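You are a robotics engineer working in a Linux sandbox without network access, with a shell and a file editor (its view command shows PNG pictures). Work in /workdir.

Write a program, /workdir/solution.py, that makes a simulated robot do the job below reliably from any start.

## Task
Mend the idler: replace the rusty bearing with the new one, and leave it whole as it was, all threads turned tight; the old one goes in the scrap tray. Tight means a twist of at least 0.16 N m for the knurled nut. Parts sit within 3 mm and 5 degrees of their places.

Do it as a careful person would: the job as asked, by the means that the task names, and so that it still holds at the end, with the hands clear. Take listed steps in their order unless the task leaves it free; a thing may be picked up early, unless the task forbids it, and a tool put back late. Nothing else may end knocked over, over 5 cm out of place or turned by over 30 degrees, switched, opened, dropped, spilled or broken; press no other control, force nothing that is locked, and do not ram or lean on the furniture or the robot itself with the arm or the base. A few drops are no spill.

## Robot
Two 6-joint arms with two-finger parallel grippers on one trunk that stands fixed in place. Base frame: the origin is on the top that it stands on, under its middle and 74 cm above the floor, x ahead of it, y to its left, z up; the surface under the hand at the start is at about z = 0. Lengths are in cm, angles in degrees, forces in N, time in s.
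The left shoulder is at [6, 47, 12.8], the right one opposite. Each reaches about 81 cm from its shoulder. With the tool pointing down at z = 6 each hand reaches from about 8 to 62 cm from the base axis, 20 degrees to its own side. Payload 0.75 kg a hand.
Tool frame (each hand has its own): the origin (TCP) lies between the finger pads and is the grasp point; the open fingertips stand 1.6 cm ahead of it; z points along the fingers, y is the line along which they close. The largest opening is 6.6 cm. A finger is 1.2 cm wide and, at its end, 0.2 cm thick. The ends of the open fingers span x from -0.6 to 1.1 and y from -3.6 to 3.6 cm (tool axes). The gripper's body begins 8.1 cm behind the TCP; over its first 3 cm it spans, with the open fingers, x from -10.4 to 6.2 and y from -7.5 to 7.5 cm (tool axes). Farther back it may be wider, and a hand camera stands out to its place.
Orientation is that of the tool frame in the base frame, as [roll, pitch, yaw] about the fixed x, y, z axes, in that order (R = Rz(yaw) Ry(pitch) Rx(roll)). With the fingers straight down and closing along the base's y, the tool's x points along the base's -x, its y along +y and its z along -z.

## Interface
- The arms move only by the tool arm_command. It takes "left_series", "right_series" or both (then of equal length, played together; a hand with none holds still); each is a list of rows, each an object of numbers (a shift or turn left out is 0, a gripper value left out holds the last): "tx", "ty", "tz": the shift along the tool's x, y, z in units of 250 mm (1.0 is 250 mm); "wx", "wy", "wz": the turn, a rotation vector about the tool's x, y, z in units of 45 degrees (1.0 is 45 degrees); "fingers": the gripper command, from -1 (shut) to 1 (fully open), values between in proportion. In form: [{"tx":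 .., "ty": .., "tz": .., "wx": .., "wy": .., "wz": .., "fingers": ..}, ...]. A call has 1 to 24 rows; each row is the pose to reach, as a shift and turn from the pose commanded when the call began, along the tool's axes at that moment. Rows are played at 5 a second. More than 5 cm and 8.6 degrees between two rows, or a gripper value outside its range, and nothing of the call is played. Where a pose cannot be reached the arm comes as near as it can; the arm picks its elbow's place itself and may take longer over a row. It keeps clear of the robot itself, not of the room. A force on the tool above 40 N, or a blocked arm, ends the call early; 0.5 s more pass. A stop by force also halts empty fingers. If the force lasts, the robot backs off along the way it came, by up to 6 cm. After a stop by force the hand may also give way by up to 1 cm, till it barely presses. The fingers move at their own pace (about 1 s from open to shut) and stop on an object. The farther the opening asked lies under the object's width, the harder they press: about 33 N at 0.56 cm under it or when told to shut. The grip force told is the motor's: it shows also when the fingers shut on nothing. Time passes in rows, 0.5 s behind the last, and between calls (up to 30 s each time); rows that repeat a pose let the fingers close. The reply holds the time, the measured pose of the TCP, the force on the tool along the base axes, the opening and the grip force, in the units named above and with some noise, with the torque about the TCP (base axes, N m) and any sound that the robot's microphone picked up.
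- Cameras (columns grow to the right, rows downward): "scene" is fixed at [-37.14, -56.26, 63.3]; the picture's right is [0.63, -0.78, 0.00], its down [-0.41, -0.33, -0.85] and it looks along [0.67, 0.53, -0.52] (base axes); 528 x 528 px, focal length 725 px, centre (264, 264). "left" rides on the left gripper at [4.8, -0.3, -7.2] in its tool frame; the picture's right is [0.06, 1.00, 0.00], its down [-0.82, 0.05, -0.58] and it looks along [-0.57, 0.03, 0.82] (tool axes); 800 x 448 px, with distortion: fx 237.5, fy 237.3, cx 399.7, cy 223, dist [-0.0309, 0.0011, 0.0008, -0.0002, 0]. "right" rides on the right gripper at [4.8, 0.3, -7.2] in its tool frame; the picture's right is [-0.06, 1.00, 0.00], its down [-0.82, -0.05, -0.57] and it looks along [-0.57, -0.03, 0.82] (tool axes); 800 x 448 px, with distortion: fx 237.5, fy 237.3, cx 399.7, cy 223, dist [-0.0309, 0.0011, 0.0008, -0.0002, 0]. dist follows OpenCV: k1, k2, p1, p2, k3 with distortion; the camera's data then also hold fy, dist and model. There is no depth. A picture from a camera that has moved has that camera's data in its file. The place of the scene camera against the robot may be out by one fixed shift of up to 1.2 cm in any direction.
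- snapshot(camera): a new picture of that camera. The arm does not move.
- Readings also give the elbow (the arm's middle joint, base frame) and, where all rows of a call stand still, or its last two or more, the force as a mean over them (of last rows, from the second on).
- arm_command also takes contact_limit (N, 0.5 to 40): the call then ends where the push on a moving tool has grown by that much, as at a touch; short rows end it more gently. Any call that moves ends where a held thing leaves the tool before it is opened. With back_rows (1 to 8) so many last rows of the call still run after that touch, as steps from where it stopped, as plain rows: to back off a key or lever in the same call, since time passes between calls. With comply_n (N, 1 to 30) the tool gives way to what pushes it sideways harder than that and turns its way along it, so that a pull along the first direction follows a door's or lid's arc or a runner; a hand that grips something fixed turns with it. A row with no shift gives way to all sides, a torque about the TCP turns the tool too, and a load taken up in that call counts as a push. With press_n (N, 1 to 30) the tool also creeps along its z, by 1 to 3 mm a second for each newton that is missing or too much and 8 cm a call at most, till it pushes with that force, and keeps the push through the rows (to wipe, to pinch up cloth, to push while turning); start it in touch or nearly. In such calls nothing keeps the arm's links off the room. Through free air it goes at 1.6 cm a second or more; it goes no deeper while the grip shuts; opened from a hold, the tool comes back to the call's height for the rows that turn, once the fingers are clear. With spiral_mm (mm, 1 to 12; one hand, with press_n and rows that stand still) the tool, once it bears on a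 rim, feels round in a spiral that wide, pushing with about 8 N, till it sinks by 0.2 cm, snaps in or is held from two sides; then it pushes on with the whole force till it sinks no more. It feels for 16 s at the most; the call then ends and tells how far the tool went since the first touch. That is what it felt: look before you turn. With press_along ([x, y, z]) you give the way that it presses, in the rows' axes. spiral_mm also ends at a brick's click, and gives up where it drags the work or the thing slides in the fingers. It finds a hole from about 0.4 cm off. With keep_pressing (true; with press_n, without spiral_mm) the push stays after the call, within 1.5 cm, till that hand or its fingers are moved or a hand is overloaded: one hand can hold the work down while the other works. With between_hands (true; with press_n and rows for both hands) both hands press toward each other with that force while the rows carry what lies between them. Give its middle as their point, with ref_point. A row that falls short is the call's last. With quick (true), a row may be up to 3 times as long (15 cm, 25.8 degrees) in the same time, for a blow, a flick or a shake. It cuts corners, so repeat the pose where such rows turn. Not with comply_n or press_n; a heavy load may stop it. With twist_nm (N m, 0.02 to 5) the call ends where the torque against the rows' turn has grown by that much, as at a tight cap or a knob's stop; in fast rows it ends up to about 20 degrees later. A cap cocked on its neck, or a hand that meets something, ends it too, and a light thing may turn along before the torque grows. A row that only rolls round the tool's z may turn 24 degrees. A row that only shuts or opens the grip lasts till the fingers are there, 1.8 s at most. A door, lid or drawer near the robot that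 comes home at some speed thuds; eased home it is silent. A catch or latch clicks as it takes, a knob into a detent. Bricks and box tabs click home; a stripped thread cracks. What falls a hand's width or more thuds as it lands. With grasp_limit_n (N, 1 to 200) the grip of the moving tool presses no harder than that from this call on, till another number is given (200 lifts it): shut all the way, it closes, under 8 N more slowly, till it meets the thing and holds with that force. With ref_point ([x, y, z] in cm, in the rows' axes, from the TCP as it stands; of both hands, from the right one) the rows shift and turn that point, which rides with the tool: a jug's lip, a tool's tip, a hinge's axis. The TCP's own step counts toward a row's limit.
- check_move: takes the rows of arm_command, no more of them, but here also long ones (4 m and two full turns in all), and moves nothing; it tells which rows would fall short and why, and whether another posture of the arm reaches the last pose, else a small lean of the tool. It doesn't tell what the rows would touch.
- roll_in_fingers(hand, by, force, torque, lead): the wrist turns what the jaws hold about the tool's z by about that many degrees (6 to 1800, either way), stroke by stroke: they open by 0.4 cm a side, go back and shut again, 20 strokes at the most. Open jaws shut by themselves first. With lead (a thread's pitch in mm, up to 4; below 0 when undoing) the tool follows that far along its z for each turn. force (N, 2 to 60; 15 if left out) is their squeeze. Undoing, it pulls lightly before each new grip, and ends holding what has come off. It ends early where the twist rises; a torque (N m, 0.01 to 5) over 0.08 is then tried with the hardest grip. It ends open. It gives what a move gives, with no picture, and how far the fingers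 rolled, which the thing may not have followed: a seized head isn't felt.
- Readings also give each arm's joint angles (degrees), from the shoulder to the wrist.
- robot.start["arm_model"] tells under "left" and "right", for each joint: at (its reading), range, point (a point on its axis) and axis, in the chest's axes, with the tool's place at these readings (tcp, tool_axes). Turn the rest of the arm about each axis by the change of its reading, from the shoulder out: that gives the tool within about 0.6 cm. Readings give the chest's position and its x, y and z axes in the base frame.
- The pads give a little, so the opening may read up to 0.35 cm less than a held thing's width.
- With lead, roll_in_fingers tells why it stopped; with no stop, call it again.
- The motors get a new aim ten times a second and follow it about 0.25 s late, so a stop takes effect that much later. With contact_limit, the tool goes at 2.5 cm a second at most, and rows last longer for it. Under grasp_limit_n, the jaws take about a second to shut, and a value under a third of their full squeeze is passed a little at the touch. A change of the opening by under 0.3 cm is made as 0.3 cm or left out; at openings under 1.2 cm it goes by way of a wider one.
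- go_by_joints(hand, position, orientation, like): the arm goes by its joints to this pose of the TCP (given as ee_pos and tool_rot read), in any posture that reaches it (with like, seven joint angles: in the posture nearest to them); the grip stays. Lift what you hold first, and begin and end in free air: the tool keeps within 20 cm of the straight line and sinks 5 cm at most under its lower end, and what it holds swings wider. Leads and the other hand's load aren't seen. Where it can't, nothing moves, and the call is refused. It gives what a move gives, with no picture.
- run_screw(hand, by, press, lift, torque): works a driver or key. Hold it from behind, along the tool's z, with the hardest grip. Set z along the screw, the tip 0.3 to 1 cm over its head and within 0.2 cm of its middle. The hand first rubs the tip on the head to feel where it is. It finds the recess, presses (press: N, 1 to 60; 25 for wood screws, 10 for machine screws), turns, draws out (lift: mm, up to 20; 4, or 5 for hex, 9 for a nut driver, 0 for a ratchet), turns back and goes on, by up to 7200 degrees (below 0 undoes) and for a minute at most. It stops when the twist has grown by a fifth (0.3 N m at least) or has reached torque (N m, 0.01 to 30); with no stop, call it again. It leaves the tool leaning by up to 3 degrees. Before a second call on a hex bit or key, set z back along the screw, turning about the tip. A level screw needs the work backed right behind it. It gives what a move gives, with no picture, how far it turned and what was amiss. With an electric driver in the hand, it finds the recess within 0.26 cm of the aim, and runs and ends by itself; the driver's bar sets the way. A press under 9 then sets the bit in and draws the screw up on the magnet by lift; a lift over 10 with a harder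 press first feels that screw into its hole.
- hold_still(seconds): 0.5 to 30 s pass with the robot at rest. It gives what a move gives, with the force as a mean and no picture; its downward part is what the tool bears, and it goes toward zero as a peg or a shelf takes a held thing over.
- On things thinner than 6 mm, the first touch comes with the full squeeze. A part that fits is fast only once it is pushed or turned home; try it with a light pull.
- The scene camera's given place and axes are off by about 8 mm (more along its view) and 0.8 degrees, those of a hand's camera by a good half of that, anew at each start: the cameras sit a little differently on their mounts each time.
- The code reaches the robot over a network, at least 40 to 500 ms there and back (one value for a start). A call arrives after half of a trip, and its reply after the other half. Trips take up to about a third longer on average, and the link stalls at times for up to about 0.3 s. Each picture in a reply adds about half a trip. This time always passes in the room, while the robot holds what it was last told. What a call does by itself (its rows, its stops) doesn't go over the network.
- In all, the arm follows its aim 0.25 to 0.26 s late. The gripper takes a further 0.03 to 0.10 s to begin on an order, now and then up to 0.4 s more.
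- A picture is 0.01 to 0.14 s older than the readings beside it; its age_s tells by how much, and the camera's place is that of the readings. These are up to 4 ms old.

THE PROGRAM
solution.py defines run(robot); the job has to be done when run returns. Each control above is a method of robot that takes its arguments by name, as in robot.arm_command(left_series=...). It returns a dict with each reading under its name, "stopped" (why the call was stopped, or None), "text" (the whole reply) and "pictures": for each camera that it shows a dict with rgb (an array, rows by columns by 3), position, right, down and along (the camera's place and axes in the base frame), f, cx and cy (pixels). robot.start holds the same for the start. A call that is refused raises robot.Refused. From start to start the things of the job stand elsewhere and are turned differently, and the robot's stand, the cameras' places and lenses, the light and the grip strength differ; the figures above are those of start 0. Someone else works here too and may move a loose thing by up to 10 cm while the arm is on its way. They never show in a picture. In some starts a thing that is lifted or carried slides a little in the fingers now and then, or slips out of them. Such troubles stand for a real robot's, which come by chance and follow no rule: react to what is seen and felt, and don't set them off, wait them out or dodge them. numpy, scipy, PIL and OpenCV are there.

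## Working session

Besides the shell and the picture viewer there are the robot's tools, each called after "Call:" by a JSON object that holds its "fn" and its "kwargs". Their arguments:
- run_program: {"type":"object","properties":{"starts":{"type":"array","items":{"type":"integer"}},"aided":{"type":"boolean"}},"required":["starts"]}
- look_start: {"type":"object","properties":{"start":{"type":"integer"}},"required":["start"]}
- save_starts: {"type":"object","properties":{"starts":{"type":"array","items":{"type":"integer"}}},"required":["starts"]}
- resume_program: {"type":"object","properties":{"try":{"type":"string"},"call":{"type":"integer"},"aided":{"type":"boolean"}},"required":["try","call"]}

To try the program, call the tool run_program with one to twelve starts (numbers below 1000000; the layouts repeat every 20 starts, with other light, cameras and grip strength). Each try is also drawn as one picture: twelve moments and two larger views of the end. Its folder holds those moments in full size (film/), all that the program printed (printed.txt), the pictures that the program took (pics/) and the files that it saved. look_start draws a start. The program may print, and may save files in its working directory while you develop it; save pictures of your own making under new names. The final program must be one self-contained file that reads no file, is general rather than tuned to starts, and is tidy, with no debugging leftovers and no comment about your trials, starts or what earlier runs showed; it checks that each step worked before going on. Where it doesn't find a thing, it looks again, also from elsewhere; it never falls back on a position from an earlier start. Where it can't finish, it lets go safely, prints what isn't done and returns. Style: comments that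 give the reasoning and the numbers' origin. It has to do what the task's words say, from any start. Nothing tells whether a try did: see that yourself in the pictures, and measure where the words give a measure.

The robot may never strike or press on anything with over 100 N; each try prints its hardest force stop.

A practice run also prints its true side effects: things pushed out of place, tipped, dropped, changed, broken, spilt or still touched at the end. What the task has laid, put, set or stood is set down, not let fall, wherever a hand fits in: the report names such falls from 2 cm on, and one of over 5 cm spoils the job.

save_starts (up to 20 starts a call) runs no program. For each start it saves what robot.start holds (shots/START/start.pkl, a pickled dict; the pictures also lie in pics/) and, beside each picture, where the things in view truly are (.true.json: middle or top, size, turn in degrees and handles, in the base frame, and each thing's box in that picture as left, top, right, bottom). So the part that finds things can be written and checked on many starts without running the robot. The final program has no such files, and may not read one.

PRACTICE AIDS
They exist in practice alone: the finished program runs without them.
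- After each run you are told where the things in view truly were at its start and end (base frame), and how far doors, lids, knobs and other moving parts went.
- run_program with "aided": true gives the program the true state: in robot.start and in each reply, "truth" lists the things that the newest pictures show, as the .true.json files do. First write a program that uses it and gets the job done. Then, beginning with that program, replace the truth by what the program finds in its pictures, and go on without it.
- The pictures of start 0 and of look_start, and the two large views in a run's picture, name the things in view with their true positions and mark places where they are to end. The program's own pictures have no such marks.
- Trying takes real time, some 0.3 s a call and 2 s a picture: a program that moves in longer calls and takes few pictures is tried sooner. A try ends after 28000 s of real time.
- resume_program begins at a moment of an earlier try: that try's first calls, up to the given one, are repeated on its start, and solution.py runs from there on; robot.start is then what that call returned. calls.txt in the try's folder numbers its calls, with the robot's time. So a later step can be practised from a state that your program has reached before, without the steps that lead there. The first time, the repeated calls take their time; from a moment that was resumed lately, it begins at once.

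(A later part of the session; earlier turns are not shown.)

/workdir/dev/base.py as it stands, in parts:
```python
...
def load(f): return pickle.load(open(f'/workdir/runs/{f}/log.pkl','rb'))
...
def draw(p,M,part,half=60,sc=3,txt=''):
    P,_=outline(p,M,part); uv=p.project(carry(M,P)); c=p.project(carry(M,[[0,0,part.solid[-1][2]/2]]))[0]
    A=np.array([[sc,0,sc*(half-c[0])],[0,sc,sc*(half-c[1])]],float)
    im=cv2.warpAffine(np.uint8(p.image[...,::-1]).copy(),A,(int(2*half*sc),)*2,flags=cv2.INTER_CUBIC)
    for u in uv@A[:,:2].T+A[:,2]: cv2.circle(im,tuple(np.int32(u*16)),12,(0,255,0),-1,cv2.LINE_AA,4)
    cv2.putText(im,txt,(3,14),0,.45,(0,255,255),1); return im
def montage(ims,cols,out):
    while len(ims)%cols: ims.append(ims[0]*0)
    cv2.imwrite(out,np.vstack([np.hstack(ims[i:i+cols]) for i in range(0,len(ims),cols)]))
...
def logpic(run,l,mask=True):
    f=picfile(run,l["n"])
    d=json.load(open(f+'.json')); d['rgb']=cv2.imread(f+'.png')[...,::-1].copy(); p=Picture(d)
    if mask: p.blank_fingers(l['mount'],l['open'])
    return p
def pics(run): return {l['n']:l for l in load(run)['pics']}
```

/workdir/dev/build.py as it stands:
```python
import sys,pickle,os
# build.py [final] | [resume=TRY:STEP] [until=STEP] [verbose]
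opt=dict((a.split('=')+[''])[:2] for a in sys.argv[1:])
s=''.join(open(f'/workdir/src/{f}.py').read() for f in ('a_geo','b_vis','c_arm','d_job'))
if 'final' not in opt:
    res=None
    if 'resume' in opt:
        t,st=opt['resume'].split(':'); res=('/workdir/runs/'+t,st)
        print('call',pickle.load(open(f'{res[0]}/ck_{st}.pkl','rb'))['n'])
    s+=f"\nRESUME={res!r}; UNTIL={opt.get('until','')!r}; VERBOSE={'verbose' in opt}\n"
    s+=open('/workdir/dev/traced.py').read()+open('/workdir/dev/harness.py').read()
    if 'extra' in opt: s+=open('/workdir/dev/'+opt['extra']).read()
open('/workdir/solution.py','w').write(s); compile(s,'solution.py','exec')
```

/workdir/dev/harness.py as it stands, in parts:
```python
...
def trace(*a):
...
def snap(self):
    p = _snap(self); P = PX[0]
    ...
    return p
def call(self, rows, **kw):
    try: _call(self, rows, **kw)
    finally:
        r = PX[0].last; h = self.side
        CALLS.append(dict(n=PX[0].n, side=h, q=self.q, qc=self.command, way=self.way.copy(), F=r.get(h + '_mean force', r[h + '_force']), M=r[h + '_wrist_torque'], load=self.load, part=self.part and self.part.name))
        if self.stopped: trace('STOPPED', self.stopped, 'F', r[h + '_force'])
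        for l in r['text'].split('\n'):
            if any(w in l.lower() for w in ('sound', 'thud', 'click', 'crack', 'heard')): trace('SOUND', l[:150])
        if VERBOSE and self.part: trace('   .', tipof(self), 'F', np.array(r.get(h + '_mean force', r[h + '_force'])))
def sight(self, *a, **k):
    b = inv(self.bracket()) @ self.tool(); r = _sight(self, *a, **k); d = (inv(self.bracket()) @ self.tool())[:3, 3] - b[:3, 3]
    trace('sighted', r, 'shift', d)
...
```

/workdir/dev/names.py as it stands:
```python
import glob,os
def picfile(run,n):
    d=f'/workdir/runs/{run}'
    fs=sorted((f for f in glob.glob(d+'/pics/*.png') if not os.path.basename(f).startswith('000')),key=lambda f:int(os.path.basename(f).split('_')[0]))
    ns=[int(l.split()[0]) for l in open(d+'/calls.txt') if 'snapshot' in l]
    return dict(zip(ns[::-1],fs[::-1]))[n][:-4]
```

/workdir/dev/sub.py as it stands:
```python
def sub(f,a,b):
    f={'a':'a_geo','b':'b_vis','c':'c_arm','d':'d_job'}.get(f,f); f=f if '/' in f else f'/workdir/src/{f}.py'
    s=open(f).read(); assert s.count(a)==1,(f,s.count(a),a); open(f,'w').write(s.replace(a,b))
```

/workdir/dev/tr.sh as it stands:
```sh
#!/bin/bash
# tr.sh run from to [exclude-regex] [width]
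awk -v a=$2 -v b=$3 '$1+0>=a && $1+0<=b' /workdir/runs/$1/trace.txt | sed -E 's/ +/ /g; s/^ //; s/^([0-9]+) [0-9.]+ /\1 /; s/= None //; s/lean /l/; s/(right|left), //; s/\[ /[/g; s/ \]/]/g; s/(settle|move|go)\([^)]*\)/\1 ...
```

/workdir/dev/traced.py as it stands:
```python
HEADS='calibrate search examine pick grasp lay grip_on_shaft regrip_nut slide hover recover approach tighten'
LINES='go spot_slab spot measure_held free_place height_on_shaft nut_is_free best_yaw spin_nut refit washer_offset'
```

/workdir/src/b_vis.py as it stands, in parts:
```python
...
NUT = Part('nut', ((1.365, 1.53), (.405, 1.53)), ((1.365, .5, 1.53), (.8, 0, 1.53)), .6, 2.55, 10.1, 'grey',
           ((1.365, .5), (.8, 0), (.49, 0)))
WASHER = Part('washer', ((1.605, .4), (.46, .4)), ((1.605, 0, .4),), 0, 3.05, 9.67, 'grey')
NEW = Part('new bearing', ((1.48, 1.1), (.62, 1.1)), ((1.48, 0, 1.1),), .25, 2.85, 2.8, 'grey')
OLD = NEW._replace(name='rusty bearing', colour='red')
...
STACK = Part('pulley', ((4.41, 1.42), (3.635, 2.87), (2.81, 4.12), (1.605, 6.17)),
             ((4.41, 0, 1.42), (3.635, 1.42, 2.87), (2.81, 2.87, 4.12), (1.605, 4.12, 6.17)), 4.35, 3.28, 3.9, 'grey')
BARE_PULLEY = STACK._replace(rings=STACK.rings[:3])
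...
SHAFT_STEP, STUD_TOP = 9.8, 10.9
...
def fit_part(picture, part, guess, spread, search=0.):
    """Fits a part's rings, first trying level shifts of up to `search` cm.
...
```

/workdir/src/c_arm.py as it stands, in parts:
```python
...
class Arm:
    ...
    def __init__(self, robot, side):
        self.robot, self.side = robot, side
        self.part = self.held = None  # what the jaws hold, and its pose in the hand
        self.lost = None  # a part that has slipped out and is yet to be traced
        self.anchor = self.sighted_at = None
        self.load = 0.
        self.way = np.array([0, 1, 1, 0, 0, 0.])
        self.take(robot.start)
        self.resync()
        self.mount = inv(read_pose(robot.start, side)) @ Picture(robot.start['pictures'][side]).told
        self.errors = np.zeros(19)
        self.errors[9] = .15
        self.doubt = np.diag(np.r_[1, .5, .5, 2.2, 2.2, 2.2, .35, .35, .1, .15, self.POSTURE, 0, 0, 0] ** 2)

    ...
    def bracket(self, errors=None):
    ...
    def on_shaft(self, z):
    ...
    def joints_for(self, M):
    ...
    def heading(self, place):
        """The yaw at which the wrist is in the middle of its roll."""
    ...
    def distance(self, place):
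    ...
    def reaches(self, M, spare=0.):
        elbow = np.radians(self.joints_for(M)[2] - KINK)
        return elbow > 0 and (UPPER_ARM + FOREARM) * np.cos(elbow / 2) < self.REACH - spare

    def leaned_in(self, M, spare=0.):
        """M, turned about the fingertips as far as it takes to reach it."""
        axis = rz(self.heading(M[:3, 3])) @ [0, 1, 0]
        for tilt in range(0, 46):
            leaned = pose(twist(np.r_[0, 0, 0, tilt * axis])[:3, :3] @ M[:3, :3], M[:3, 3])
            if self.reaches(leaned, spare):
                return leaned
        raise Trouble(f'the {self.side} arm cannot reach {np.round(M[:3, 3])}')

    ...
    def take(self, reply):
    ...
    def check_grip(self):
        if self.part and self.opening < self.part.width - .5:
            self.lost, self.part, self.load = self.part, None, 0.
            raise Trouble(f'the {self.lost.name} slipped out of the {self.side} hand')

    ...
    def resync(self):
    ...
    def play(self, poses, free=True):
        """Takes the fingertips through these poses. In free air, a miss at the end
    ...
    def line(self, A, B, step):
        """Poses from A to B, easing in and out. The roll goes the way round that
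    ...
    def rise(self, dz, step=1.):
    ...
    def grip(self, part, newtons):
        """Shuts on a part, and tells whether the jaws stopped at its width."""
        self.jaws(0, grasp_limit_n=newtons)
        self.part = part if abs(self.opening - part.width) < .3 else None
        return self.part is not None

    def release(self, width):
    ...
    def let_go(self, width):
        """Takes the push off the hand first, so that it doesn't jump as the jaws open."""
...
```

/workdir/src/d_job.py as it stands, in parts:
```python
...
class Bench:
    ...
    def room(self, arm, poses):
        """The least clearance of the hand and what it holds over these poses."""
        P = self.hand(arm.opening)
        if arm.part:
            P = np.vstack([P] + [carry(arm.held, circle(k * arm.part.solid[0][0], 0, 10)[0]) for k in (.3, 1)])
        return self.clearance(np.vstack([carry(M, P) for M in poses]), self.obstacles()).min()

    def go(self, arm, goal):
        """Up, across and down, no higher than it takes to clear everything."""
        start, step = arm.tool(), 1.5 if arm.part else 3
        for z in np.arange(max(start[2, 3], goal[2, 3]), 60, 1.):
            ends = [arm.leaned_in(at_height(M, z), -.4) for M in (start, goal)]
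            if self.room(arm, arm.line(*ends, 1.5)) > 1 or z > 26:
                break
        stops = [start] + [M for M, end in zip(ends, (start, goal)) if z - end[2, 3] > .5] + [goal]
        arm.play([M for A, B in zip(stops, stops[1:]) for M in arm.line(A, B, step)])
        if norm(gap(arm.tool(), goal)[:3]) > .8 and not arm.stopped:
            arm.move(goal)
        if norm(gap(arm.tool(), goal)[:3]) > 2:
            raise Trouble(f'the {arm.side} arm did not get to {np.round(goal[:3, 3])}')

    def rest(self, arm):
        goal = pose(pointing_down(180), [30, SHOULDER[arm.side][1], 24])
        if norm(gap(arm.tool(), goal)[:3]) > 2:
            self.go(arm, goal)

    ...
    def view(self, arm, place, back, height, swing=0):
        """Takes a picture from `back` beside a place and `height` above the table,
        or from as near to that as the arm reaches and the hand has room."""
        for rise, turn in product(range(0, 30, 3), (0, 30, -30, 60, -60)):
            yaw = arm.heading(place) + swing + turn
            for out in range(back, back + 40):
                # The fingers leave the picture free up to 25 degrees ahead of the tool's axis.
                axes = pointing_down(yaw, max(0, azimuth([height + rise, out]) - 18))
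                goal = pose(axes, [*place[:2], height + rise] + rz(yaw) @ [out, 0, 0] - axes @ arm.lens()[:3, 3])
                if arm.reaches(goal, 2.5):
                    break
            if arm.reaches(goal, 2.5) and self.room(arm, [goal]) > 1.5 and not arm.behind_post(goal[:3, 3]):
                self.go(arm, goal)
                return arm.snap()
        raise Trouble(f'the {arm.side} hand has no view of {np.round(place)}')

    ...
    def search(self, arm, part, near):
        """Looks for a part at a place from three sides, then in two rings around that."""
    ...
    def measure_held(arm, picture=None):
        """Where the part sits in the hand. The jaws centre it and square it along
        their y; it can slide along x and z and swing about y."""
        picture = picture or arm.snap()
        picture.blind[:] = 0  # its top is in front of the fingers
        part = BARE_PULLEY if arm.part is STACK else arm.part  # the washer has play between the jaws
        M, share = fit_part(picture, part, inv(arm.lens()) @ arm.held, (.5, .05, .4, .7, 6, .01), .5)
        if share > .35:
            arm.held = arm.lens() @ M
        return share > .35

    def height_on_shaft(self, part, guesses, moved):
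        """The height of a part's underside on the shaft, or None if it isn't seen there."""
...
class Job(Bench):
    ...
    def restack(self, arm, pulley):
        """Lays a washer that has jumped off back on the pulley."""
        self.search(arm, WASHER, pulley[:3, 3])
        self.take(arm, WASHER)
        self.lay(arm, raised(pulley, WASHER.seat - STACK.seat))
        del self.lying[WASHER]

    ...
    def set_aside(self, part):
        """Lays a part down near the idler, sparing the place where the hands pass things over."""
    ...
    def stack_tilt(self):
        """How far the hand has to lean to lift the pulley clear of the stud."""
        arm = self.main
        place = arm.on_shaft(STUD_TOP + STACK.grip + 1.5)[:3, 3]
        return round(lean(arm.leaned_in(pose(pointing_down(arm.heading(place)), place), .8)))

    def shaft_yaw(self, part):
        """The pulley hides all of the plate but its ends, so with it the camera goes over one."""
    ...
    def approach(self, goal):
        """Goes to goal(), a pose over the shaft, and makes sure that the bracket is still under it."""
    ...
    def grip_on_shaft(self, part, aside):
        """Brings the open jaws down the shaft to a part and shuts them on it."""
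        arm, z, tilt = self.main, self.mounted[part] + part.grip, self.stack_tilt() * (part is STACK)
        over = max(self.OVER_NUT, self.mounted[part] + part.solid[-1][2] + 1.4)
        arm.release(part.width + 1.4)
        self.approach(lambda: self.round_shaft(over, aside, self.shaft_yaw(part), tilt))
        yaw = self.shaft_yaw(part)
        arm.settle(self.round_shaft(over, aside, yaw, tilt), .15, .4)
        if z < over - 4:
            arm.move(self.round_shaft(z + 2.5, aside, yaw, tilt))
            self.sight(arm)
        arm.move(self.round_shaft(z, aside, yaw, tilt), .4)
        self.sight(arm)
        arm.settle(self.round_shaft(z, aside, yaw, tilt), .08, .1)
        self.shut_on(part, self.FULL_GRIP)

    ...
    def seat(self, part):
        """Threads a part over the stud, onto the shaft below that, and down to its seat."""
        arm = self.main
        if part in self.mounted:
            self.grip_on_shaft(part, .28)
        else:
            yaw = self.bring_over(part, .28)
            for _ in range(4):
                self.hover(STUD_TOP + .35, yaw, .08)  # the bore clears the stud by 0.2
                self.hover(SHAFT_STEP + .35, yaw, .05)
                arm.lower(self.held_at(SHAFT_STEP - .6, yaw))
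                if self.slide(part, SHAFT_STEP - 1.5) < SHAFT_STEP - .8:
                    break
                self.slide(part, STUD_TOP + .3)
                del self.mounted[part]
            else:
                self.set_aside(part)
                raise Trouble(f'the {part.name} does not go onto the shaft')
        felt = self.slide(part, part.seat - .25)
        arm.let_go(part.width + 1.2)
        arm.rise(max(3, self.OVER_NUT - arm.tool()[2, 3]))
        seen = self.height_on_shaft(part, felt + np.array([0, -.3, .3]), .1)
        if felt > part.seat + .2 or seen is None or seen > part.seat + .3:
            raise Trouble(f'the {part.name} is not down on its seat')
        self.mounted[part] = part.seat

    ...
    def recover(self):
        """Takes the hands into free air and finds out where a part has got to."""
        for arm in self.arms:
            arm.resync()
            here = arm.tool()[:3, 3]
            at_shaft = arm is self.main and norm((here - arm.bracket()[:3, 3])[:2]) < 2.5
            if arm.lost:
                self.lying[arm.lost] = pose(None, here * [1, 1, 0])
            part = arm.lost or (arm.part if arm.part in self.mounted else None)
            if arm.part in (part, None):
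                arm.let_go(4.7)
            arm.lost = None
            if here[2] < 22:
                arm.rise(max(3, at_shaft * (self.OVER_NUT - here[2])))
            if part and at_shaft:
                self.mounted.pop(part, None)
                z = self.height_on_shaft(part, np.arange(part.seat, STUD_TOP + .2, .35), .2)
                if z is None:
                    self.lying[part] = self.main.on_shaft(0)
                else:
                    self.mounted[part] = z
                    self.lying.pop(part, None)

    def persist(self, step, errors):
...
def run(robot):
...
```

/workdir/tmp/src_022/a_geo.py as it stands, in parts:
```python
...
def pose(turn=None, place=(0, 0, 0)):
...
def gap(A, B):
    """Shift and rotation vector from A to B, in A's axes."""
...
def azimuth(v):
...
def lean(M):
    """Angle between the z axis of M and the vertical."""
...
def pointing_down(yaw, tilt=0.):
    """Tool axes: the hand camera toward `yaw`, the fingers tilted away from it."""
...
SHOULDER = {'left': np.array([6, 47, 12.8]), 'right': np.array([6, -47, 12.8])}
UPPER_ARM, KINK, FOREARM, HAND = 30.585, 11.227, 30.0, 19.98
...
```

```bash
cd /workdir && cat > dev/t28.py <<'EOF'
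exec(open('/workdir/dev/base.py').read())
import re,collections
from multiprocessing import Pool
PARTS={p.name:p for p in (NUT,OLD,NEW,BARE_PULLEY,WASHER)}
def one(run):
    L=load(run)['pics']; tr=open(f'/workdir/runs/{run}/trace.txt').read(); R=collections.defaultdict(list)
    for a in L:
        if a['part'] and re.search(rf'^ *{a["n"]} .*measure_held',tr,re.M):
            part=PARTS[a['part']]; r=[]
            for mask in (False,True):
                p=logpic(run,a,mask)
                M,share=fit_part(p,part,inv(a['lens'])@a['held'],(.5,.05,.4,.7,6,.01),.5); r+=[share,M]
            R['held '+a['part'][:3]].append((r[0],r[2],norm(gap(r[1],r[3])[:3])))
        m=re.search(rf'^ *{a["n"]} .*height_on_shaft\(([a-z ]+),.*\) = (\d\S+)',tr,re.M)
        if m and (m[1]!='nut' or 'regrip' not in a['fn']):
            part=PARTS[m[1]] if m[1]!='pulley' else STACK; r=[]
            for mask in (False,True):
                p=logpic(run,a,mask)
                M,share=fit_part(p,part,inv(a['cam'])@pose(None,a['B'][:3,3]+[0,0,float(m[2])]),(.04,.04,.3,.5,.5,.01)); r+=[share,M]
            R['shaft '+m[1][:3]].append((r[0],r[2],norm(gap(r[1],r[3])[:3])))
    return run[4:]+' '+' | '.join(f'{k} {np.min(v,0)[0]:.2f}/{np.min(v,0)[1]:.2f}'+(f' d{np.max(v,0)[2]:.2f}' if 'pul' in k else '') for k,v in sorted(R.items()))
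runs=[x.split('/')[-1] for r in sys.argv[1:] for x in sorted(glob.glob(f'/workdir/runs/{r}*'))]
with Pool(4) as P: print('\n'.join(P.map(one,runs)))
EOF
nproc; time OMP_NUM_THREADS=1 python3 dev/t28.py 021 025
```

```text
2multiprocessing.pool.RemoteTraceback: 
"""
Traceback (most recent call last):
  File "/workdir/dev/t28.py", line 16, in one
    part=PARTS[m[1]] if m[1]!='pulley' else STACK; r=[]
         ~~~~~^^^^^^
KeyError: 'left'
"""

The above exception was the direct cause of the following exception:

Traceback (most recent call last):
  File "/workdir/dev/t28.py", line 23, in <module>
    with Pool(4) as P: print('\n'.join(P.map(one,runs)))
                                       ~~~~~^^^^^^^^^^
KeyError: 'left'

real	0m6.505s
user	0m11.991s
sys	0m0.368s
```

```bash
cd /workdir && sed -i "s/if m and (m\[1\]/if m and m[1] in PARTS and (m[1]/; s/Pool(4)/Pool(2)/" dev/t28.py && time OMP_NUM_THREADS=1 python3 dev/t28.py 021 025
```

```text
start10 held new 0.52/0.49 | held nut 0.62/0.64 | held pul 0.45/0.58 d0.02 | held rus 0.59/0.67
start11 held new 0.54/0.46 | held nut 0.61/0.52 | held pul 0.50/0.64 d0.01 | held rus 0.55/0.57
start3 held new 0.50/0.44 | held nut 0.64/0.62 | held pul 0.41/0.55 d0.02 | held rus 0.57/0.60
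start4 held new 0.54/0.39 | held nut 0.68/0.64 | held pul 0.52/0.62 d0.01 | held rus 0.51/0.59
start6 held new 0.52/0.46 | held nut 0.72/0.69 | held pul 0.46/0.58 d0.02 | held rus 0.50/0.54
start7 held new 0.56/0.51 | held nut 0.71/0.70 | held pul 0.44/0.53 d0.01 | held rus 0.48/0.48
start8 held new 0.52/0.55 | held nut 0.68/0.65 | held pul 0.49/0.60 d0.01 | held rus 0.51/0.53
start9 held new 0.58/0.53 | held nut 0.70/0.66 | held pul 0.53/0.62 d0.02 | held rus 0.56/0.62
start12 
start13 held new 0.57/0.49 | held nut 0.66/0.62 | held pul 0.53/0.64 d0.03 | held rus 0.65/0.71 | shaft new 0.59/0.59 | shaft nut 0.50/0.50 | shaft pul 0.61/0.61 d0.00
start14 held new 0.42/0.45 | held nut 0.65/0.62 | held pul 0.49/0.62 d0.07 | held rus 0.57/0.57 | shaft new 0.54/0.54 | shaft nut 0.56/0.56 | shaft pul 0.55/0.55 d0.00
start15 held new 0.48/0.50 | held nut 0.63/0.61 | held pul 0.51/0.62 d0.03 | held rus 0.54/0.55 | shaft new 0.58/0.58 | shaft nut 0.59/0.59 | shaft pul 0.59/0.59 d0.00
start16 held new 0.62/0.63 | held nut 0.60/0.58 | held pul 0.27/0.54 d0.34 | held rus 0.62/0.68 | shaft new 0.58/0.58 | shaft nut 0.54/0.54 | shaft pul 0.61/0.61 d0.00
start17 held new 0.55/0.46 | held nut 0.67/0.67 | held pul 0.51/0.66 d0.03 | held rus 0.47/0.50 | shaft new 0.64/0.64 | shaft nut 0.56/0.56 | shaft pul 0.55/0.55 d0.00
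start18 held new 0.51/0.55 | held nut 0.66/0.59 | held pul 0.48/0.57 d0.06 | held rus 0.72/0.84 | shaft new 0.55/0.55 | shaft nut 0.56/0.56 | shaft pul 0.61/0.61 d0.00
start19 held nut 0.72/0.66 | held was 0.20/0.27 | shaft nut 0.61/0.61
real	0m10.620s
user	0m20.053s
sys	0m0.330s
```

```bash
cd /workdir && cp -r src tmp/src_026 && python3 - <<'EOF'
exec(open('/workdir/dev/sub.py').read())
sub('c','''        self.part = self.held = None  # what the jaws hold, and its pose in the hand
''','''        self.part = self.held = self.gripped = None  # what the jaws hold, its pose in the hand, their opening
''')
sub('c','''        self.load = 0.
        self.way = np.array([0, 1, 1, 0, 0, 0.])
''','''        self.load = 0.
        self.lean_back = 17  # keeps the elbow over the arm's foot; a wall may stand right behind that
        self.way = np.array([0, 1, 1, 0, 0, 0.])
''')
sub('c','''        elbow = np.radians(self.joints_for(M)[2] - KINK)
        return elbow > 0 and (UPPER_ARM + FOREARM) * np.cos(elbow / 2) < self.REACH - spare
''','''        _, shoulder, elbow = self.joints_for(M)[:3]
        stretch = (UPPER_ARM + FOREARM) * np.cos(np.radians(elbow - KINK) / 2)
        return shoulder > -self.lean_back and elbow > KINK and stretch < self.REACH - spare
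''')
sub('c','''        for tilt in range(0, 46):
''','''        for tilt in sorted(range(-45, 46), key=abs):
''')
sub('c','''        if self.part and self.opening < self.part.width - .5:
            self.lost, self.part, self.load = self.part, None, 0.
''','''        """The jaws close in when a part slips out. After the pulley they may stop on its washer, 0.25 narrower."""
        if self.part and self.opening < self.gripped - (.15 if self.part is STACK else .5):
            self.lost, self.part, self.load = self.part, None, 0.
            if self.lost is STACK and self.opening > WASHER.width - .3:
                self.part, self.gripped = WASHER, self.opening
                self.held = self.held @ pose(None, [0, 0, WASHER.seat - STACK.seat])
''')
sub('c','''        if self.stopped:
            self.resync()
        self.check_grip()
''','''        if self.stopped:
            self.resync()
            if 'blocked' in self.stopped and self.q[1] < -9:
                self.lean_back = min(self.lean_back, -self.q[1] - 4)
        self.check_grip()
''')
sub('c','''        self.part = part if abs(self.opening - part.width) < .3 else None
''','''        self.part, self.gripped = part if abs(self.opening - part.width) < .3 else None, self.opening
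''')
sub('d','''        arm.play([M for A, B in zip(stops, stops[1:]) for M in arm.line(A, B, step)])
''','''        arm.play([arm.leaned_in(M, -.5) for A, B in zip(stops, stops[1:]) for M in arm.line(A, B, step)])
''')
sub('d','''        goal = pose(pointing_down(180), [30, SHOULDER[arm.side][1], 24])
''','''        """Parks a hand higher than anything on the table and out of the other's way."""
        goal = pose(pointing_down(180), [35, .8 * SHOULDER[arm.side][1], 28])
''')
sub('d','''            for out in range(back, back + 40):
                # The fingers leave the picture free up to 25 degrees ahead of the tool's axis.
                axes = pointing_down(yaw, max(0, azimuth([height + rise, out]) - 18))
''','''            for out in back + np.array(sorted(range(-25, 40), key=abs)):
                # The picture begins 8 degrees behind the tool's axis, and the fingers 25 ahead of it.
                slant = azimuth([height + rise, out])
                axes = pointing_down(yaw, slant - np.clip(slant, 10, 18))
''')
sub('d','''        picture = picture or arm.snap()
        picture.blind[:] = 0  # its top is in front of the fingers
        part = BARE_PULLEY if arm.part is STACK else arm.part  # the washer has play between the jaws
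''','''        picture, part = picture or arm.snap(), arm.part
        if part is STACK:
            part = BARE_PULLEY  # the washer has play between the jaws
        else:
            picture.blind[:] = 0  # its top is in front of the fingers
''')
sub('d','''        self.search(arm, WASHER, pulley[:3, 3])
        self.take(arm, WASHER)
''','''        self.lying.setdefault(WASHER, pulley)
        self.take(arm, WASHER)
''')
sub('d','''        return round(lean(arm.leaned_in(pose(pointing_down(arm.heading(place)), place), .8)))
''','''        upright = pose(pointing_down(arm.heading(place)), place)
        return round(lean(arm.leaned_in(upright, .8))) if arm.distance(place) > 40 else 0
''')
sub('d','''        """How far the hand has to lean to lift the pulley clear of the stud."""''','''        """How far the hand has to lean to lift the pulley clear of a stud that is far away."""''')
sub('d','''        arm.release(part.width + 1.4)
        self.approach(''','''        if arm.part:
            self.set_aside(arm.part)
        arm.release(part.width + 1.4)
        self.approach(''')
sub('d','''        arm = self.main
        if part in self.mounted:
            self.grip_on_shaft(part, .28)
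        else:
''','''        arm, slack = self.main, .3
        if part in self.mounted:
            self.grip_on_shaft(part, .28)
            slack = .5  # what is left after a second push is the camera's error, or is drawn in by the nut
        else:
''')
sub('d','''        if felt > part.seat + .2 or seen is None or seen > part.seat + .3:
''','''        self.mounted[part] = max(felt, seen or 0)
        if seen is None or self.mounted[part] > part.seat + slack:
''')
sub('d','''            if arm.lost:
                self.lying[arm.lost] = pose(None, here * [1, 1, 0])
            part = arm.lost or (arm.part if arm.part in self.mounted else None)
            if arm.part in (part, None):
                arm.let_go(4.7)
            arm.lost = None
            if here[2] < 22:
                arm.rise(max(3, at_shaft * (self.OVER_NUT - here[2])))
            if part and at_shaft:
                self.mounted.pop(part, None)
                z = self.height_on_shaft(part, np.arange(part.seat, STUD_TOP + .2, .35), .2)
                if z is None:
                    self.lying[part] = self.main.on_shaft(0)
                else:
                    self.mounted[part] = z
                    self.lying.pop(part, None)
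''','''            if arm.part is None or arm.part in self.mounted:
                arm.lost = arm.lost or arm.part
                arm.let_go(4.7)
            if here[2] < 22:
                arm.rise(max(3, at_shaft * (self.OVER_NUT - here[2])))
            if arm.lost:
                self.trace(arm, here * [1, 1, 0], at_shaft)

    def trace(self, arm, below, at_shaft):
        """Finds a part that has left the hand, on the shaft or else on the table."""
        part, arm.lost = arm.lost, None
        self.lying[part] = pose(None, below)
        if part is STACK and arm is self.main and not at_shaft:  # with the washer left in the jaws, the move went on
            self.view(arm, arm.bracket()[:3, 3], 6, 24)
            at_shaft = True
        self.mounted.pop(part, None)
        z = self.height_on_shaft(part, np.arange(part.seat, STUD_TOP + .2, .35), .2) if at_shaft else None
        if z is None:
            self.search(arm, part, below)
        else:
            self.mounted[part] = z
            del self.lying[part]
''')
EOF
sed -i "s/recover approach/recover trace approach/" dev/traced.py; grep -n "def trace\|trace(" dev/harness.py | head -3; python3 dev/build.py verbose
```

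```text
18:            except s.Refused as e: trace('REFUSED', e); print('[refused]', end=' '); raise
22:def trace(*a):
36:def traced(cls, name, head=False):
```

Call:
{"fn": "run_program", "kwargs": {"starts": [12,19,18,7,14,5], "aided": true}}

```text
start 12: the program ran to its end; ended at 795 s after 476 calls; force stops 0; side effects: none; picture: runs/027_start12/film.png
truly, at the start (base frame, cm): idler bracket middle [26.5, 7.8, 5.5], turned -112.0 degrees; new bearing middle [27.2, 28.1, 1.5], turned -140.0 degrees; step pulley middle [26.5, 7.8, 6.4], turned -112.0 degrees; flanged bush middle [26.5, 7.8, 8.4], turned -112.0 degrees; end washer middle [26.5, 7.8, 9.9], turned -112.0 degrees; knurled nut middle [26.5, 7.8, 10.9], turned -112.0 degrees; scrap top [33.7, -26.7, 0.4], turned -75.0 degrees; pulley leaflet middle [50.0, 8.9, 13.3], turned -83.0 degrees; scrap tray middle [33.7, -26.7, 1.3], turned -75.0 degrees; spares board middle [26.8, 31.6, 0.8], turned -95.0 degrees
truly, at the end (base frame, cm): idler bracket middle [26.5, 7.8, 5.5], turned -112.0 degrees; step pulley middle [26.5, 7.8, 6.4], turned -112.0 degrees; flanged bush middle [26.5, 7.8, 8.4], turned -113.0 degrees; end washer middle [26.5, 7.8, 9.9], turned -112.0 degrees; knurled nut middle [26.5, 7.8, 10.9], turned 30.0 degrees; rusty bearing middle [33.8, -26.6, 1.0], turned -44.0 degrees; scrap top [33.7, -26.7, 0.4], turned -75.0 degrees; spares board middle [26.8, 31.6, 0.8], turned -95.0 degrees; scrap tray middle [33.7, -26.7, 1.3], turned -75.0 degrees; pulley leaflet middle [50.0, 8.9, 13.3], turned -83.0 degrees
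survey@0 nutoff@31 stackoff@111 scrap@166 newon@249 stackon@317 nuton@381 rest@475 DONE 476 795.0 left wall 1842 cpu 9

start 19: the program ran to its end; ended at 826 s after 477 calls; force stops 0; side effects: none; picture: runs/027_start19/film.png
truly, at the start (base frame, cm): idler bracket middle [32.6, 11.2, 5.5], turned -132.0 degrees; new bearing middle [33.8, 39.5, 1.5], turned -139.0 degrees; step pulley middle [32.6, 11.2, 6.4], turned -132.0 degrees; flanged bush middle [32.6, 11.2, 8.4], turned -132.0 degrees; end washer middle [32.6, 11.2, 9.9], turned -132.0 degrees; knurled nut middle [32.6, 11.2, 10.9], turned -132.0 degrees; scrap top [34.6, -28.9, 0.4], turned -61.0 degrees; spares board middle [31.9, 36.9, 0.8], turned -104.0 degrees; pulley leaflet middle [54.4, 9.7, 13.3], turned -90.0 degrees; scrap tray middle [34.6, -28.9, 1.3], turned -61.0 degrees
truly, at the end (base frame, cm): idler bracket middle [32.6, 11.2, 5.5], turned -132.0 degrees; step pulley middle [32.7, 11.3, 6.4], turned -132.0 degrees; flanged bush middle [32.7, 11.3, 8.4], turned -132.0 degrees; end washer middle [32.6, 11.3, 9.9], turned -132.0 degrees; knurled nut middle [32.6, 11.2, 10.9], turned 42.0 degrees; rusty bearing middle [34.4, -29.1, 1.0], turned 176.0 degrees; scrap top [34.6, -28.9, 0.4], turned -61.0 degrees; spares board middle [31.9, 36.9, 0.8], turned -104.0 degrees; scrap tray middle [34.6, -28.9, 1.3], turned -61.0 degrees; pulley leaflet middle [54.4, 9.7, 13.3], turned -90.0 degrees
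survey@0 nutoff@32 stackoff@121 scrap@181 newon@257 stackon@319 nuton@372 rest@476 DONE 477 826.2 left wall 1919 cpu 9

start 18: the program ran to its end; ended at 874 s after 534 calls; force stops 0; side effects: none; picture: runs/027_start18/film.png
truly, at the start (base frame, cm): idler bracket middle [24.7, -1.2, 5.5], turned -115.0 degrees; new bearing middle [25.1, 44.0, 1.3], turned 8.0 degrees; step pulley middle [24.7, -1.2, 6.4], turned -115.0 degrees; flanged bush middle [24.7, -1.2, 8.4], turned -115.0 degrees; end washer middle [24.7, -1.2, 9.9], turned -115.0 degrees; knurled nut middle [24.7, -1.2, 10.9], turned -115.0 degrees; scrap top [31.1, -24.5, 0.4], turned -75.0 degrees; scrap tray middle [31.1, -24.5, 1.3], turned -75.0 degrees; pulley leaflet middle [49.3, 0.0, 13.3], turned -86.0 degrees; spares board middle [28.6, 37.5, 0.8], turned -69.0 degrees
truly, at the end (base frame, cm): idler bracket middle [24.7, -1.4, 5.5], turned -118.0 degrees; new bearing middle [24.7, -1.4, 3.4], turned -37.0 degrees; step pulley middle [24.7, -1.4, 6.4], turned -117.0 degrees; flanged bush middle [24.7, -1.4, 8.4], turned -117.0 degrees; end washer middle [24.6, -1.4, 9.9], turned -118.0 degrees; knurled nut middle [24.7, -1.4, 10.9], turned 40.0 degrees; rusty bearing middle [31.0, -24.4, 1.0], turned -136.0 degrees; scrap top [31.1, -24.5, 0.4], turned -75.0 degrees; spares board middle [28.6, 37.5, 0.8], turned -69.0 degrees; scrap tray middle [31.1, -24.5, 1.3], turned -75.0 degrees
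survey@0 nutoff@31 stackoff@144 scrap@205 newon@258 stackon@361 nuton@417 rest@532 DONE 534 873.9 right wall 2056 cpu 10

start 7: the program ran to its end; ended at 1045 s after 571 calls; force stops 0; side effects: none; picture: runs/027_start7/film.png
truly, at the start (base frame, cm): idler bracket middle [5.5, 20.3, 5.5], turned -63.0 degrees; new bearing middle [26.2, 31.4, 1.1], turned 180.0 degrees; step pulley middle [5.5, 20.3, 6.4], turned -63.0 degrees; flanged bush middle [5.5, 20.3, 8.4], turned -63.0 degrees; end washer middle [5.5, 20.3, 9.9], turned -63.0 degrees; knurled nut middle [5.5, 20.3, 10.9], turned -63.0 degrees; scrap top [25.5, -21.4, 0.4], turned -65.0 degrees; spares board middle [24.5, 39.2, 0.8], turned -69.0 degrees; pulley leaflet middle [46.7, 4.0, 13.3], turned -88.0 degrees; scrap tray middle [25.5, -21.4, 1.3], turned -65.0 degrees
truly, at the end (base frame, cm): idler bracket middle [5.6, 20.3, 5.5], turned -63.0 degrees; step pulley middle [5.6, 20.3, 6.4], turned -63.0 degrees; flanged bush middle [5.6, 20.3, 8.4], turned -63.0 degrees; end washer middle [5.6, 20.3, 9.9], turned -63.0 degrees; knurled nut middle [5.6, 20.3, 10.9], turned 50.0 degrees; rusty bearing middle [25.4, -21.4, 1.0], turned 2.0 degrees; scrap top [25.5, -21.4, 0.4], turned -65.0 degrees; spares board middle [24.5, 39.2, 0.8], turned -69.0 degrees; scrap tray middle [25.5, -21.4, 1.3], turned -65.0 degrees; pulley leaflet middle [46.7, 4.0, 13.3], turned -88.0 degrees
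survey@0 nutoff@31 stackoff@140 scrap@186 newon@280 stackon@388 nuton@448 rest@568 DONE 571 1044.9 left wall 2409 cpu 11

start 14: the program ran to its end; ended at 777 s after 474 calls; force stops 0; side effects: none; picture: runs/027_start14/film.png
truly, at the start (base frame, cm): idler bracket middle [12.7, 17.8, 5.5], turned -93.0 degrees; new bearing middle [26.8, 27.8, 1.5], turned 9.0 degrees; step pulley middle [12.7, 17.8, 6.4], turned -93.0 degrees; flanged bush middle [12.7, 17.8, 8.4], turned -93.0 degrees; end washer middle [12.7, 17.8, 9.9], turned -93.0 degrees; knurled nut middle [12.7, 17.8, 10.9], turned -93.0 degrees; scrap top [16.7, -29.8, 0.4], turned -92.0 degrees; spares board middle [26.6, 35.3, 0.8], turned -117.0 degrees; scrap tray middle [16.7, -29.8, 1.3], turned -92.0 degrees
truly, at the end (base frame, cm): idler bracket middle [12.9, 18.1, 5.5], turned -89.0 degrees; step pulley middle [13.0, 18.1, 6.4], turned -89.0 degrees; flanged bush middle [13.0, 18.1, 8.4], turned -89.0 degrees; end washer middle [12.9, 18.1, 9.9], turned -89.0 degrees; knurled nut middle [12.9, 18.1, 10.9], turned 83.0 degrees; rusty bearing middle [16.6, -29.6, 1.0], turned -26.0 degrees; scrap top [16.7, -29.8, 0.4], turned -92.0 degrees; spares board middle [26.6, 35.3, 0.8], turned -117.0 degrees; scrap tray middle [16.7, -29.8, 1.3], turned -92.0 degrees; pulley leaflet middle [37.4, -5.7, 13.3], turned -93.0 degrees
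survey@0 nutoff@31 stackoff@121 scrap@168 newon@251 stackon@306 nuton@371 rest@473 DONE 474 777.2 left wall 1830 cpu 9

start 5: the program ran to its end; ended at 726 s after 447 calls; force stops 0; side effects: id new is still touched; picture: runs/027_start5/film.png
truly, at the start (base frame, cm): idler bracket middle [41.0, 4.7, 5.5], turned -57.0 degrees; new bearing middle [38.3, 35.3, 1.5], turned -165.0 degrees; step pulley middle [41.0, 4.7, 6.4], turned -57.0 degrees; flanged bush middle [41.0, 4.7, 8.4], turned -57.0 degrees; end washer middle [41.0, 4.7, 9.9], turned -57.0 degrees; knurled nut middle [41.0, 4.7, 10.9], turned -57.0 degrees; scrap top [42.2, -27.1, 0.4], turned -122.0 degrees; scrap tray middle [42.2, -27.1, 1.3], turned -122.0 degrees; pulley leaflet middle [62.3, 1.2, 13.3], turned -87.0 degrees; spares board middle [38.6, 37.6, 0.8], turned -123.0 degrees
truly, at the end (base frame, cm): idler bracket middle [41.3, 3.2, 5.5], turned -51.0 degrees; new bearing middle [41.3, 3.2, 4.2], turned -152.0 degrees; step pulley middle [19.0, 17.8, 2.5], turned -69.0 degrees; end washer middle [19.0, 17.8, 6.0], turned -69.0 degrees; knurled nut middle [30.9, 18.1, 0.8], turned -68.0 degrees; rusty bearing middle [42.2, -27.2, 1.0], turned -114.0 degrees; scrap top [42.2, -27.1, 0.4], turned -122.0 degrees; pulley leaflet middle [62.3, 1.2, 13.3], turned -87.0 degrees; scrap tray middle [42.2, -27.1, 1.3], turned -122.0 degrees; spares board middle [38.6, 37.6, 0.8], turned -123.0 degrees
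survey@0 nutoff@32 [127: the nut slipped out of the left hand] stackoff@173 scrap@224 newon@326 [388: the new bearing is not down on its seat] [406: the jaws missed the new bearing] [414: the left arm did not get to [42.  3. 13.]] [422: the left arm did not get to [42.  3. 13.]] [447: the jaws missed the new bearing] FAILED 447 Trouble('the jaws missed the new bearing')
```

```bash
cd /workdir && dev/tr.sh 027_start5 358 424 "move\(|settle|measure_held|TRUE (step|end|knurl|flang|scrap|spares|rusty)" 170
```

```text
358 . tip [-0.39 0.48 10.61] l4.2 q5 -2 open 2.79 Mz -0.05 part [-0.08 0.11 10.16]/1.3 F [-15.4 18.9 -5.3]
359 . tip [-0.41 0.39 10.63] l4.7 q5 -2 open 2.79 Mz 0.03 part [-0.1 0.02 10.17]/0.8 F [-14.5 17.7 -5.3]
360 . tip [-0.36 0.33 10.57] l4.7 q5 -2 open 2.79 Mz -0.02 part [-0.05 -0.04 10.11]/0.8 F [-15.1 17.7 -5.5]
361 . tip [-0.34 0.31 10.59] l4.7 q5 -2 open 2.79 Mz 0.03 part [-0.04 -0.06 10.13]/0.8 F [-15.3 17.1 -6.5]
362 . tip [-0.31 0.35 10.55] l5.1 q5 -2 open 2.79 Mz -0.04 part [-0.01 -0.02 10.09]/0.8 F [-15.8 18.4 -4.6]
363 TRUE new bearing [41.0, 5.1, 10.9] 5 0
363 sighted True shift [-0.17 -0.26 0.09]
364 . tip [-0.28 0.35 10.72] l5.6 q5 -2 open 2.79 Mz -0.01 part [0.04 -0.05 10.23]/1.5 F [-0.7 0.3 2.3]
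365 . tip [-0.36 0.43 10.59] l6.1 q5 -2 open 2.79 Mz 0.04 part [-0.04 0.04 10.09]/1.0 F [3.8 -3.3 3.3]
366 . tip [-0.4 0.44 10.46] l6.7 q5 -2 open 2.79 Mz 0.02 part [-0.08 0.05 9.96]/0.5 F [2.6 -5.2 3.]
367 . tip [-0.32 0.35 10.73] l6.2 q5 -2 open 2.79 Mz -0.02 part [0. -0.05 10.23]/0.9 F [-10.9 13. -2.6]
368 . tip [-0.33 0.39 9.68] l6.9 q5 -2 open 2.75 Mz -0.02 part [-0.01 -0. 9.17]/0.3 F [15.5 -18.2 7.6]
369 . tip [-0.52 0.48 10.57] l6.7 q5 -2 open 2.75 Mz 0.04 part [-0.2 0.09 10.07]/0.3 F [-7.6 8.8 -4.8]
370 TRUE new bearing [40.6, 5.2, 10.8] 2 0
370 sighted True shift [-0.11 -0.13 0.03]
370 < hover tip [-0.35 0.44 10.6] l6.7 q5 -2 open 2.75 Mz 0.04 part [0. -0. 10.14]/3.4 
371 . tip [-1.47 2.16 8.8] l14.0 q5 -2 open 2.41 Mz -0.02 part [-1.15 1.78 8.26]/3.9 F [-0.6 -0.1 8.4]
372 . tip [-1.44 2.15 8.78] l13.9 q5 -2 open 2.41 Mz 0.03 part [-1.12 1.76 8.25]/3.8 F [10.1 -10.3 13.9]
373 . tip [-1.48 2.09 8.73] l14.1 q5 -2 open 2.41 Mz 0.01 part [-1.16 1.71 8.19]/4.0 F [-3.5 6.6 11.1]
374 . tip [-1.46 2.12 8.73] l14.1 q5 -2 open 2.41 Mz 0.01 part [-1.14 1.73 8.19]/4.0 F [13. -13.9 20.5]
375 . tip [-1.45 2.11 8.73] l14.0 q5 -2 open 2.41 Mz 0.05 part [-1.13 1.73 8.19]/3.9 F [13. -15.1 21.1]
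376 . tip [-1.51 2.11 8.72] l14.3 q5 -2 open 2.41 Mz 0.00 part [-1.19 1.72 8.18]/4.2 F [-4.6 9. 12.6]
376 lower([41.06 5.2 9.7]/10.1) = False tip [-1.51 2.11 8.72] l14.3 q5 -2 open 2.41 Mz 0.00 part [-1.19 1.72 8.18]/4.2 
376 < slide = 8.18 tip [-1.51 2.11 8.72] l14.3 q5 -2 open 2.41 Mz 0.00 part [-1.19 1.72 8.18]/4.2 
377 . tip [-0.91 0.8 7.47] l11.6 q5 -3 open 2.41 Mz 0.09 part [-0.57 0.4 6.95]/1.5 F [-12.1 13.4 3.]
378 TRUE idler bracket [41.0, 4.4, 5.5] 0 -59.0
378 TRUE new bearing [41.1, 4.4, 8.8] 0 0
378 sighted False shift [0.02 0.01 -0.01]
378 sighted True shift [0.56 -0.15 0.06]
379 . tip [-1.05 0.72 5.76] l11.2 q5 -4 open 2.41 Mz 0.09 part [-0.71 0.31 5.25]/1.1 F [-16.1 17.5 3.]
380 TRUE idler bracket [41.1, 3.9, 5.5] 0 -55.0
380 TRUE new bearing [41.1, 3.9, 7.2] 1 0
380 sighted False shift [0.01 0.01 -0.01]
380 sighted True shift [0.57 -0.38 -0.]
381 . tip [-0.93 0.78 4.03] l10.8 q5 -4 open 2.45 Mz 0.06 part [-0.59 0.37 3.53]/0.7 F [1.3 -2.3 14.8]
382 TRUE idler bracket [41.2, 3.4, 5.5] 0 -52.0
382 TRUE new bearing [41.2, 3.4, 5.8] 1 0
382 sighted False shift [0.01 0.01 -0.01]
382 sighted True shift [0.41 -0.23 0.06]
383 . tip [-1.02 1.03 2.43] l11.3 q5 -4 open 2.45 Mz 0.13 part [-0.68 0.63 1.91]/1.2 F [2. -4.8 11.9]
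384 TRUE idler bracket [41.3, 3.2, 5.5] 0 -51.0
384 TRUE new bearing [41.3, 3.2, 4.2] 0 0
384 sighted True shift [0.13 -0.11 -0.02]
384 < slide = 1.90 tip [-1.04 1.18 2.41] l11.3 q5 -4 open 2.45 Mz 0.13 part [-0.7 0.78 1.9]/1.2 
385 . tip [-0.91 1.12 2.4] l10.7 q5 -4 open 2.45 Mz 0.03 part [-0.57 0.72 1.9]/0.6 F [13.1 -14.8 1.]
387 move tip [-0.85 1.18 12.85] l0.9 q5 -5 open 4.05 Mz -0.04 
388 sighted True shift [0.47 0.29 -0.13]
388 height_on_shaft(new bearing, [1.9 1.6 2.2], 0.10) tip [-1.37 1.36 12.72] l0.8 q5 -5 open 4.05 Mz -0.04 
388 TROUBLE the new bearing is not down on its seat
391 move tip [-1.33 1.27 16.56] l4.5 q5 -5 open 4.76 Mz 0.02 
393 < recover tip [-1.33 1.27 16.56] l4.5 q5 -5 open 4.76 Mz 0.02 
395 go tip [-0.14 0.24 12.94] l4.1 q5 -2 open 4.25 Mz -0.01 
396 sighted True shift [0.03 0.02 -0.06]
396 < approach = pic tip [-0.17 0.25 12.88] l4.1 q5 -2 open 4.25 Mz -0.01 
401 move tip [-0.06 0.27 4.24] l0.1 q5 -2 open 4.25 Mz 0.00 
402 sighted True shift [-0.06 0.06 0.04]
403 move tip [-0.13 0.19 1.88] l0.1 q5 -2 open 4.39 Mz 0.00 
404 sighted True shift [-0.02 0.03 0.]
405 STOPPED stopped in row 3 (left hand): the held thing left the tool; the commanded pose is now the measured one F [-10.2, 12.3, -2.7]
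406 grip(new bearing, 200) = False tip [-0.24 0.22 2.15] l0.2 q5 -2 open 2.55 Mz 0.01 
406 TROUBLE the jaws missed the new bearing
409 move tip [-0.27 0.04 11.29] l2.1 q5 -3 open 4.73 Mz -0.04 
411 < recover tip [-0.27 0.04 11.29] l2.1 q5 -3 open 4.73 Mz -0.04 
414 move tip [-1.2 1.63 11.74] l4.6 q5 -2 open 4.25 Mz -0.05 
414 TROUBLE the left arm did not get to [42. 3. 13.]
417 move tip [-1.66 2.27 8.46] l7.0 q5 -2 open 4.73 Mz 0.00 
419 < recover tip [-1.66 2.27 8.46] l7.0 q5 -2 open 4.73 Mz 0.00 
422 move tip [-1.89 1.68 9.28] l7.7 q5 -2 open 4.25 Mz 0.00 
422 TROUBLE the left arm did not get to [42. 3. 13.]
```

```bash
cd /workdir && dev/tr.sh 027_start5 326 370 "move\(|settle|  \. tip|TRUE (step|end|knurl|flang|scrap|spares|rusty)" 200 | grep -v " \. tip"; python3 dev/pm.py tmp/m.png 3 3 300,90,500,260 027_start5:346 351 357 363 370 378
```

```text
326 go tip [-6.01 -42.16 27.95] l0.3 q5 16 open 3.88 Mz 0.06 
326 ===== newon
328 go tip [-3.66 30.76 15.54] l0.1 q5 -2 open 4.96 Mz -0.01 
329 spot() = [39.57 34.86 1.09]/1.8 
329 < search = [39.57 34.86 1.09]/1.8 tip [-3.66 30.76 15.54] l0.1 q5 -2 open 4.96 Mz -0.01 
330 go tip [-2.63 31.44 5.56] l10.5 q5 55 open 4.96 Mz -0.04 
333 go tip [-3.31 29.7 5.46] l10.4 q5 -59 open 4.96 Mz 0.05 
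334 < examine = [39.53 34.87 1.18]/0.0 tip [-3.31 29.7 5.46] l10.4 q5 -59 open 4.96 Mz 0.05 
336 go tip [-2.26 30.37 6.53] l0.1 q5 27 open 4.45 Mz 0.00 
337 refit() = ([39.66 34.94 1.07]/0.1,0.71) 
338 move tip [-2.46 30.76 3.53] l0.4 q5 28 open 4.45 Mz 0.03 
341 refit() = ([39.62 34.97 1.11]/0.1,0.76) 
342 move tip [-2.49 30.63 1.21] l0.2 q5 28 open 4.45 Mz -0.06 
345 refit() = ([39.61 35. 1.11]/0.2,0.75) 
346 grip(new bearing, 200) = True tip [-2.4 30.5 1.32] l0.5 q5 27 open 2.79 Mz -0.01 part [-2.41 30.52 1.03]/1.9 
347 move tip [-2.24 30.42 3.54] l0.9 q5 28 open 2.79 Mz -0.01 part [-2.06 30.22 3.33]/0.6 
348 TRUE new bearing [38.4, 35.1, 3.7] 0 0
348 measure_held(left) = True tip [-2.24 30.42 3.54] l0.9 q5 28 open 2.79 Mz -0.01 part [-2.01 30.17 3.27]/1.4 held [-0.34 0.01 0.28]/0.5
348 < grasp = True tip [-2.24 30.42 3.54] l0.9 q5 28 open 2.79 Mz -0.01 part [-2.01 30.17 3.27]/1.4 
348 < pick tip [-2.24 30.42 3.54] l0.9 q5 28 open 2.79 Mz -0.01 part [-2.01 30.17 3.27]/1.4 
349 measure_held(left) = True tip [-2.24 30.42 3.54] l0.9 q5 28 open 2.79 Mz -0.01 part [-2. 30.14 3.23]/2.0 held [-0.37 0. 0.32]/1.2
351 go tip [0.09 0.18 12.09] l1.4 q5 -3 open 2.79 Mz -0.05 part [0.33 -0.09 11.76]/0.3 
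352 TRUE new bearing [41.1, 5.0, 12.3] 2 0
352 sighted True shift [-0.06 -0.07 -0.]
352 < approach = pic tip [0.18 0.16 12.08] l1.4 q5 -3 open 2.79 Mz -0.05 part [0.42 -0.11 11.76]/0.3 
352 measure_held(pic) = True tip [0.18 0.16 12.08] l1.4 q5 -3 open 2.79 Mz -0.05 part [0.45 -0.13 11.72]/0.2 held [-0.4 0.01 0.35]/1.6
353 move tip [-0.12 0.38 11.69] l1.6 q5 -2 open 2.79 Mz 0.05 part [0.15 0.09 11.33]/0.1 
354 TRUE new bearing [40.7, 5.2, 11.9] 2 0
354 sighted True shift [0.04 0.08 0.01]
354 measure_held(pic) = True tip [-0.21 0.38 11.7] l1.6 q5 -2 open 2.79 Mz 0.05 part [0.06 0.07 11.32]/0.7 held [-0.42 -0. 0.38]/2.3
354 < hover tip [-0.21 0.38 11.7] l1.6 q5 -2 open 2.79 Mz 0.05 part [0.06 0.07 11.32]/0.7 
355 move tip [-0.34 0.49 10.16] l2.8 q5 -3 open 2.79 Mz -0.02 part [-0.07 0.19 9.77]/0.6 
356 TRUE new bearing [40.6, 5.3, 10.4] 3 0
356 sighted True shift [-0.01 0.01 -0.01]
356 measure_held(pic) = True tip [-0.34 0.47 10.16] l2.8 q5 -3 open 2.79 Mz -0.02 part [-0.02 0.09 9.72]/2.7 held [-0.51 -0.01 0.42]/5.3
363 TRUE new bearing [41.0, 5.1, 10.9] 5 0
363 sighted True shift [-0.17 -0.26 0.09]
363 measure_held(pic) = True tip [-0.01 0.31 10.64] l5.1 q5 -2 open 2.79 Mz -0.04 part [0.32 -0.09 10.15]/2.3 held [-0.56 -0.01 0.44]/7.1
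370 TRUE new bearing [40.6, 5.2, 10.8] 2 0
370 sighted True shift [-0.11 -0.13 0.03]
370 measure_held(pic) = True tip [-0.35 0.44 10.6] l6.7 q5 -2 open 2.75 Mz 0.04 part [0. -0. 10.14]/3.4 held [-0.62 -0.02 0.4]/10.1
370 < hover tip [-0.35 0.44 10.6] l6.7 q5 -2 open 2.75 Mz 0.04 part [0. -0. 10.14]/3.4 Traceback (most recent call last):
  File "/workdir/dev/pm.py", line 7, in <module>
    im=cv2.imread(picfile(run,int(a))+'.png')
                  ~~~~~~~^^^^^^^^^^^^
  File "<string>", line 6, in picfile
KeyError: 346
```

```bash
cd /workdir && cat > dev/t29.py <<'EOF'
exec(open('/workdir/dev/base.py').read())
run=sys.argv[1]; P=pics(run); ims=[]
PARTS={p.name:p for p in (NUT,OLD,NEW,BARE_PULLEY,WASHER)}
for n in map(int,sys.argv[2:]):
    a=P[n]; p=logpic(run,a,False); part=PARTS[a['part']]
    M,share=fit_part(p,part,inv(a['lens'])@a['held'],(.5,.05,.4,.7,6,.01),.5); H=a['lens']@M
    ims.append(draw(p,M,part,70,3.5,f'{n} {share:.2f} {H[:3,3]} {lean(H):.1f}'))
montage(ims,3,'/workdir/tmp/m.png')
EOF
python3 dev/t29.py 027_start5 348 352 354 356 363 370
```

```text
(no output)
```

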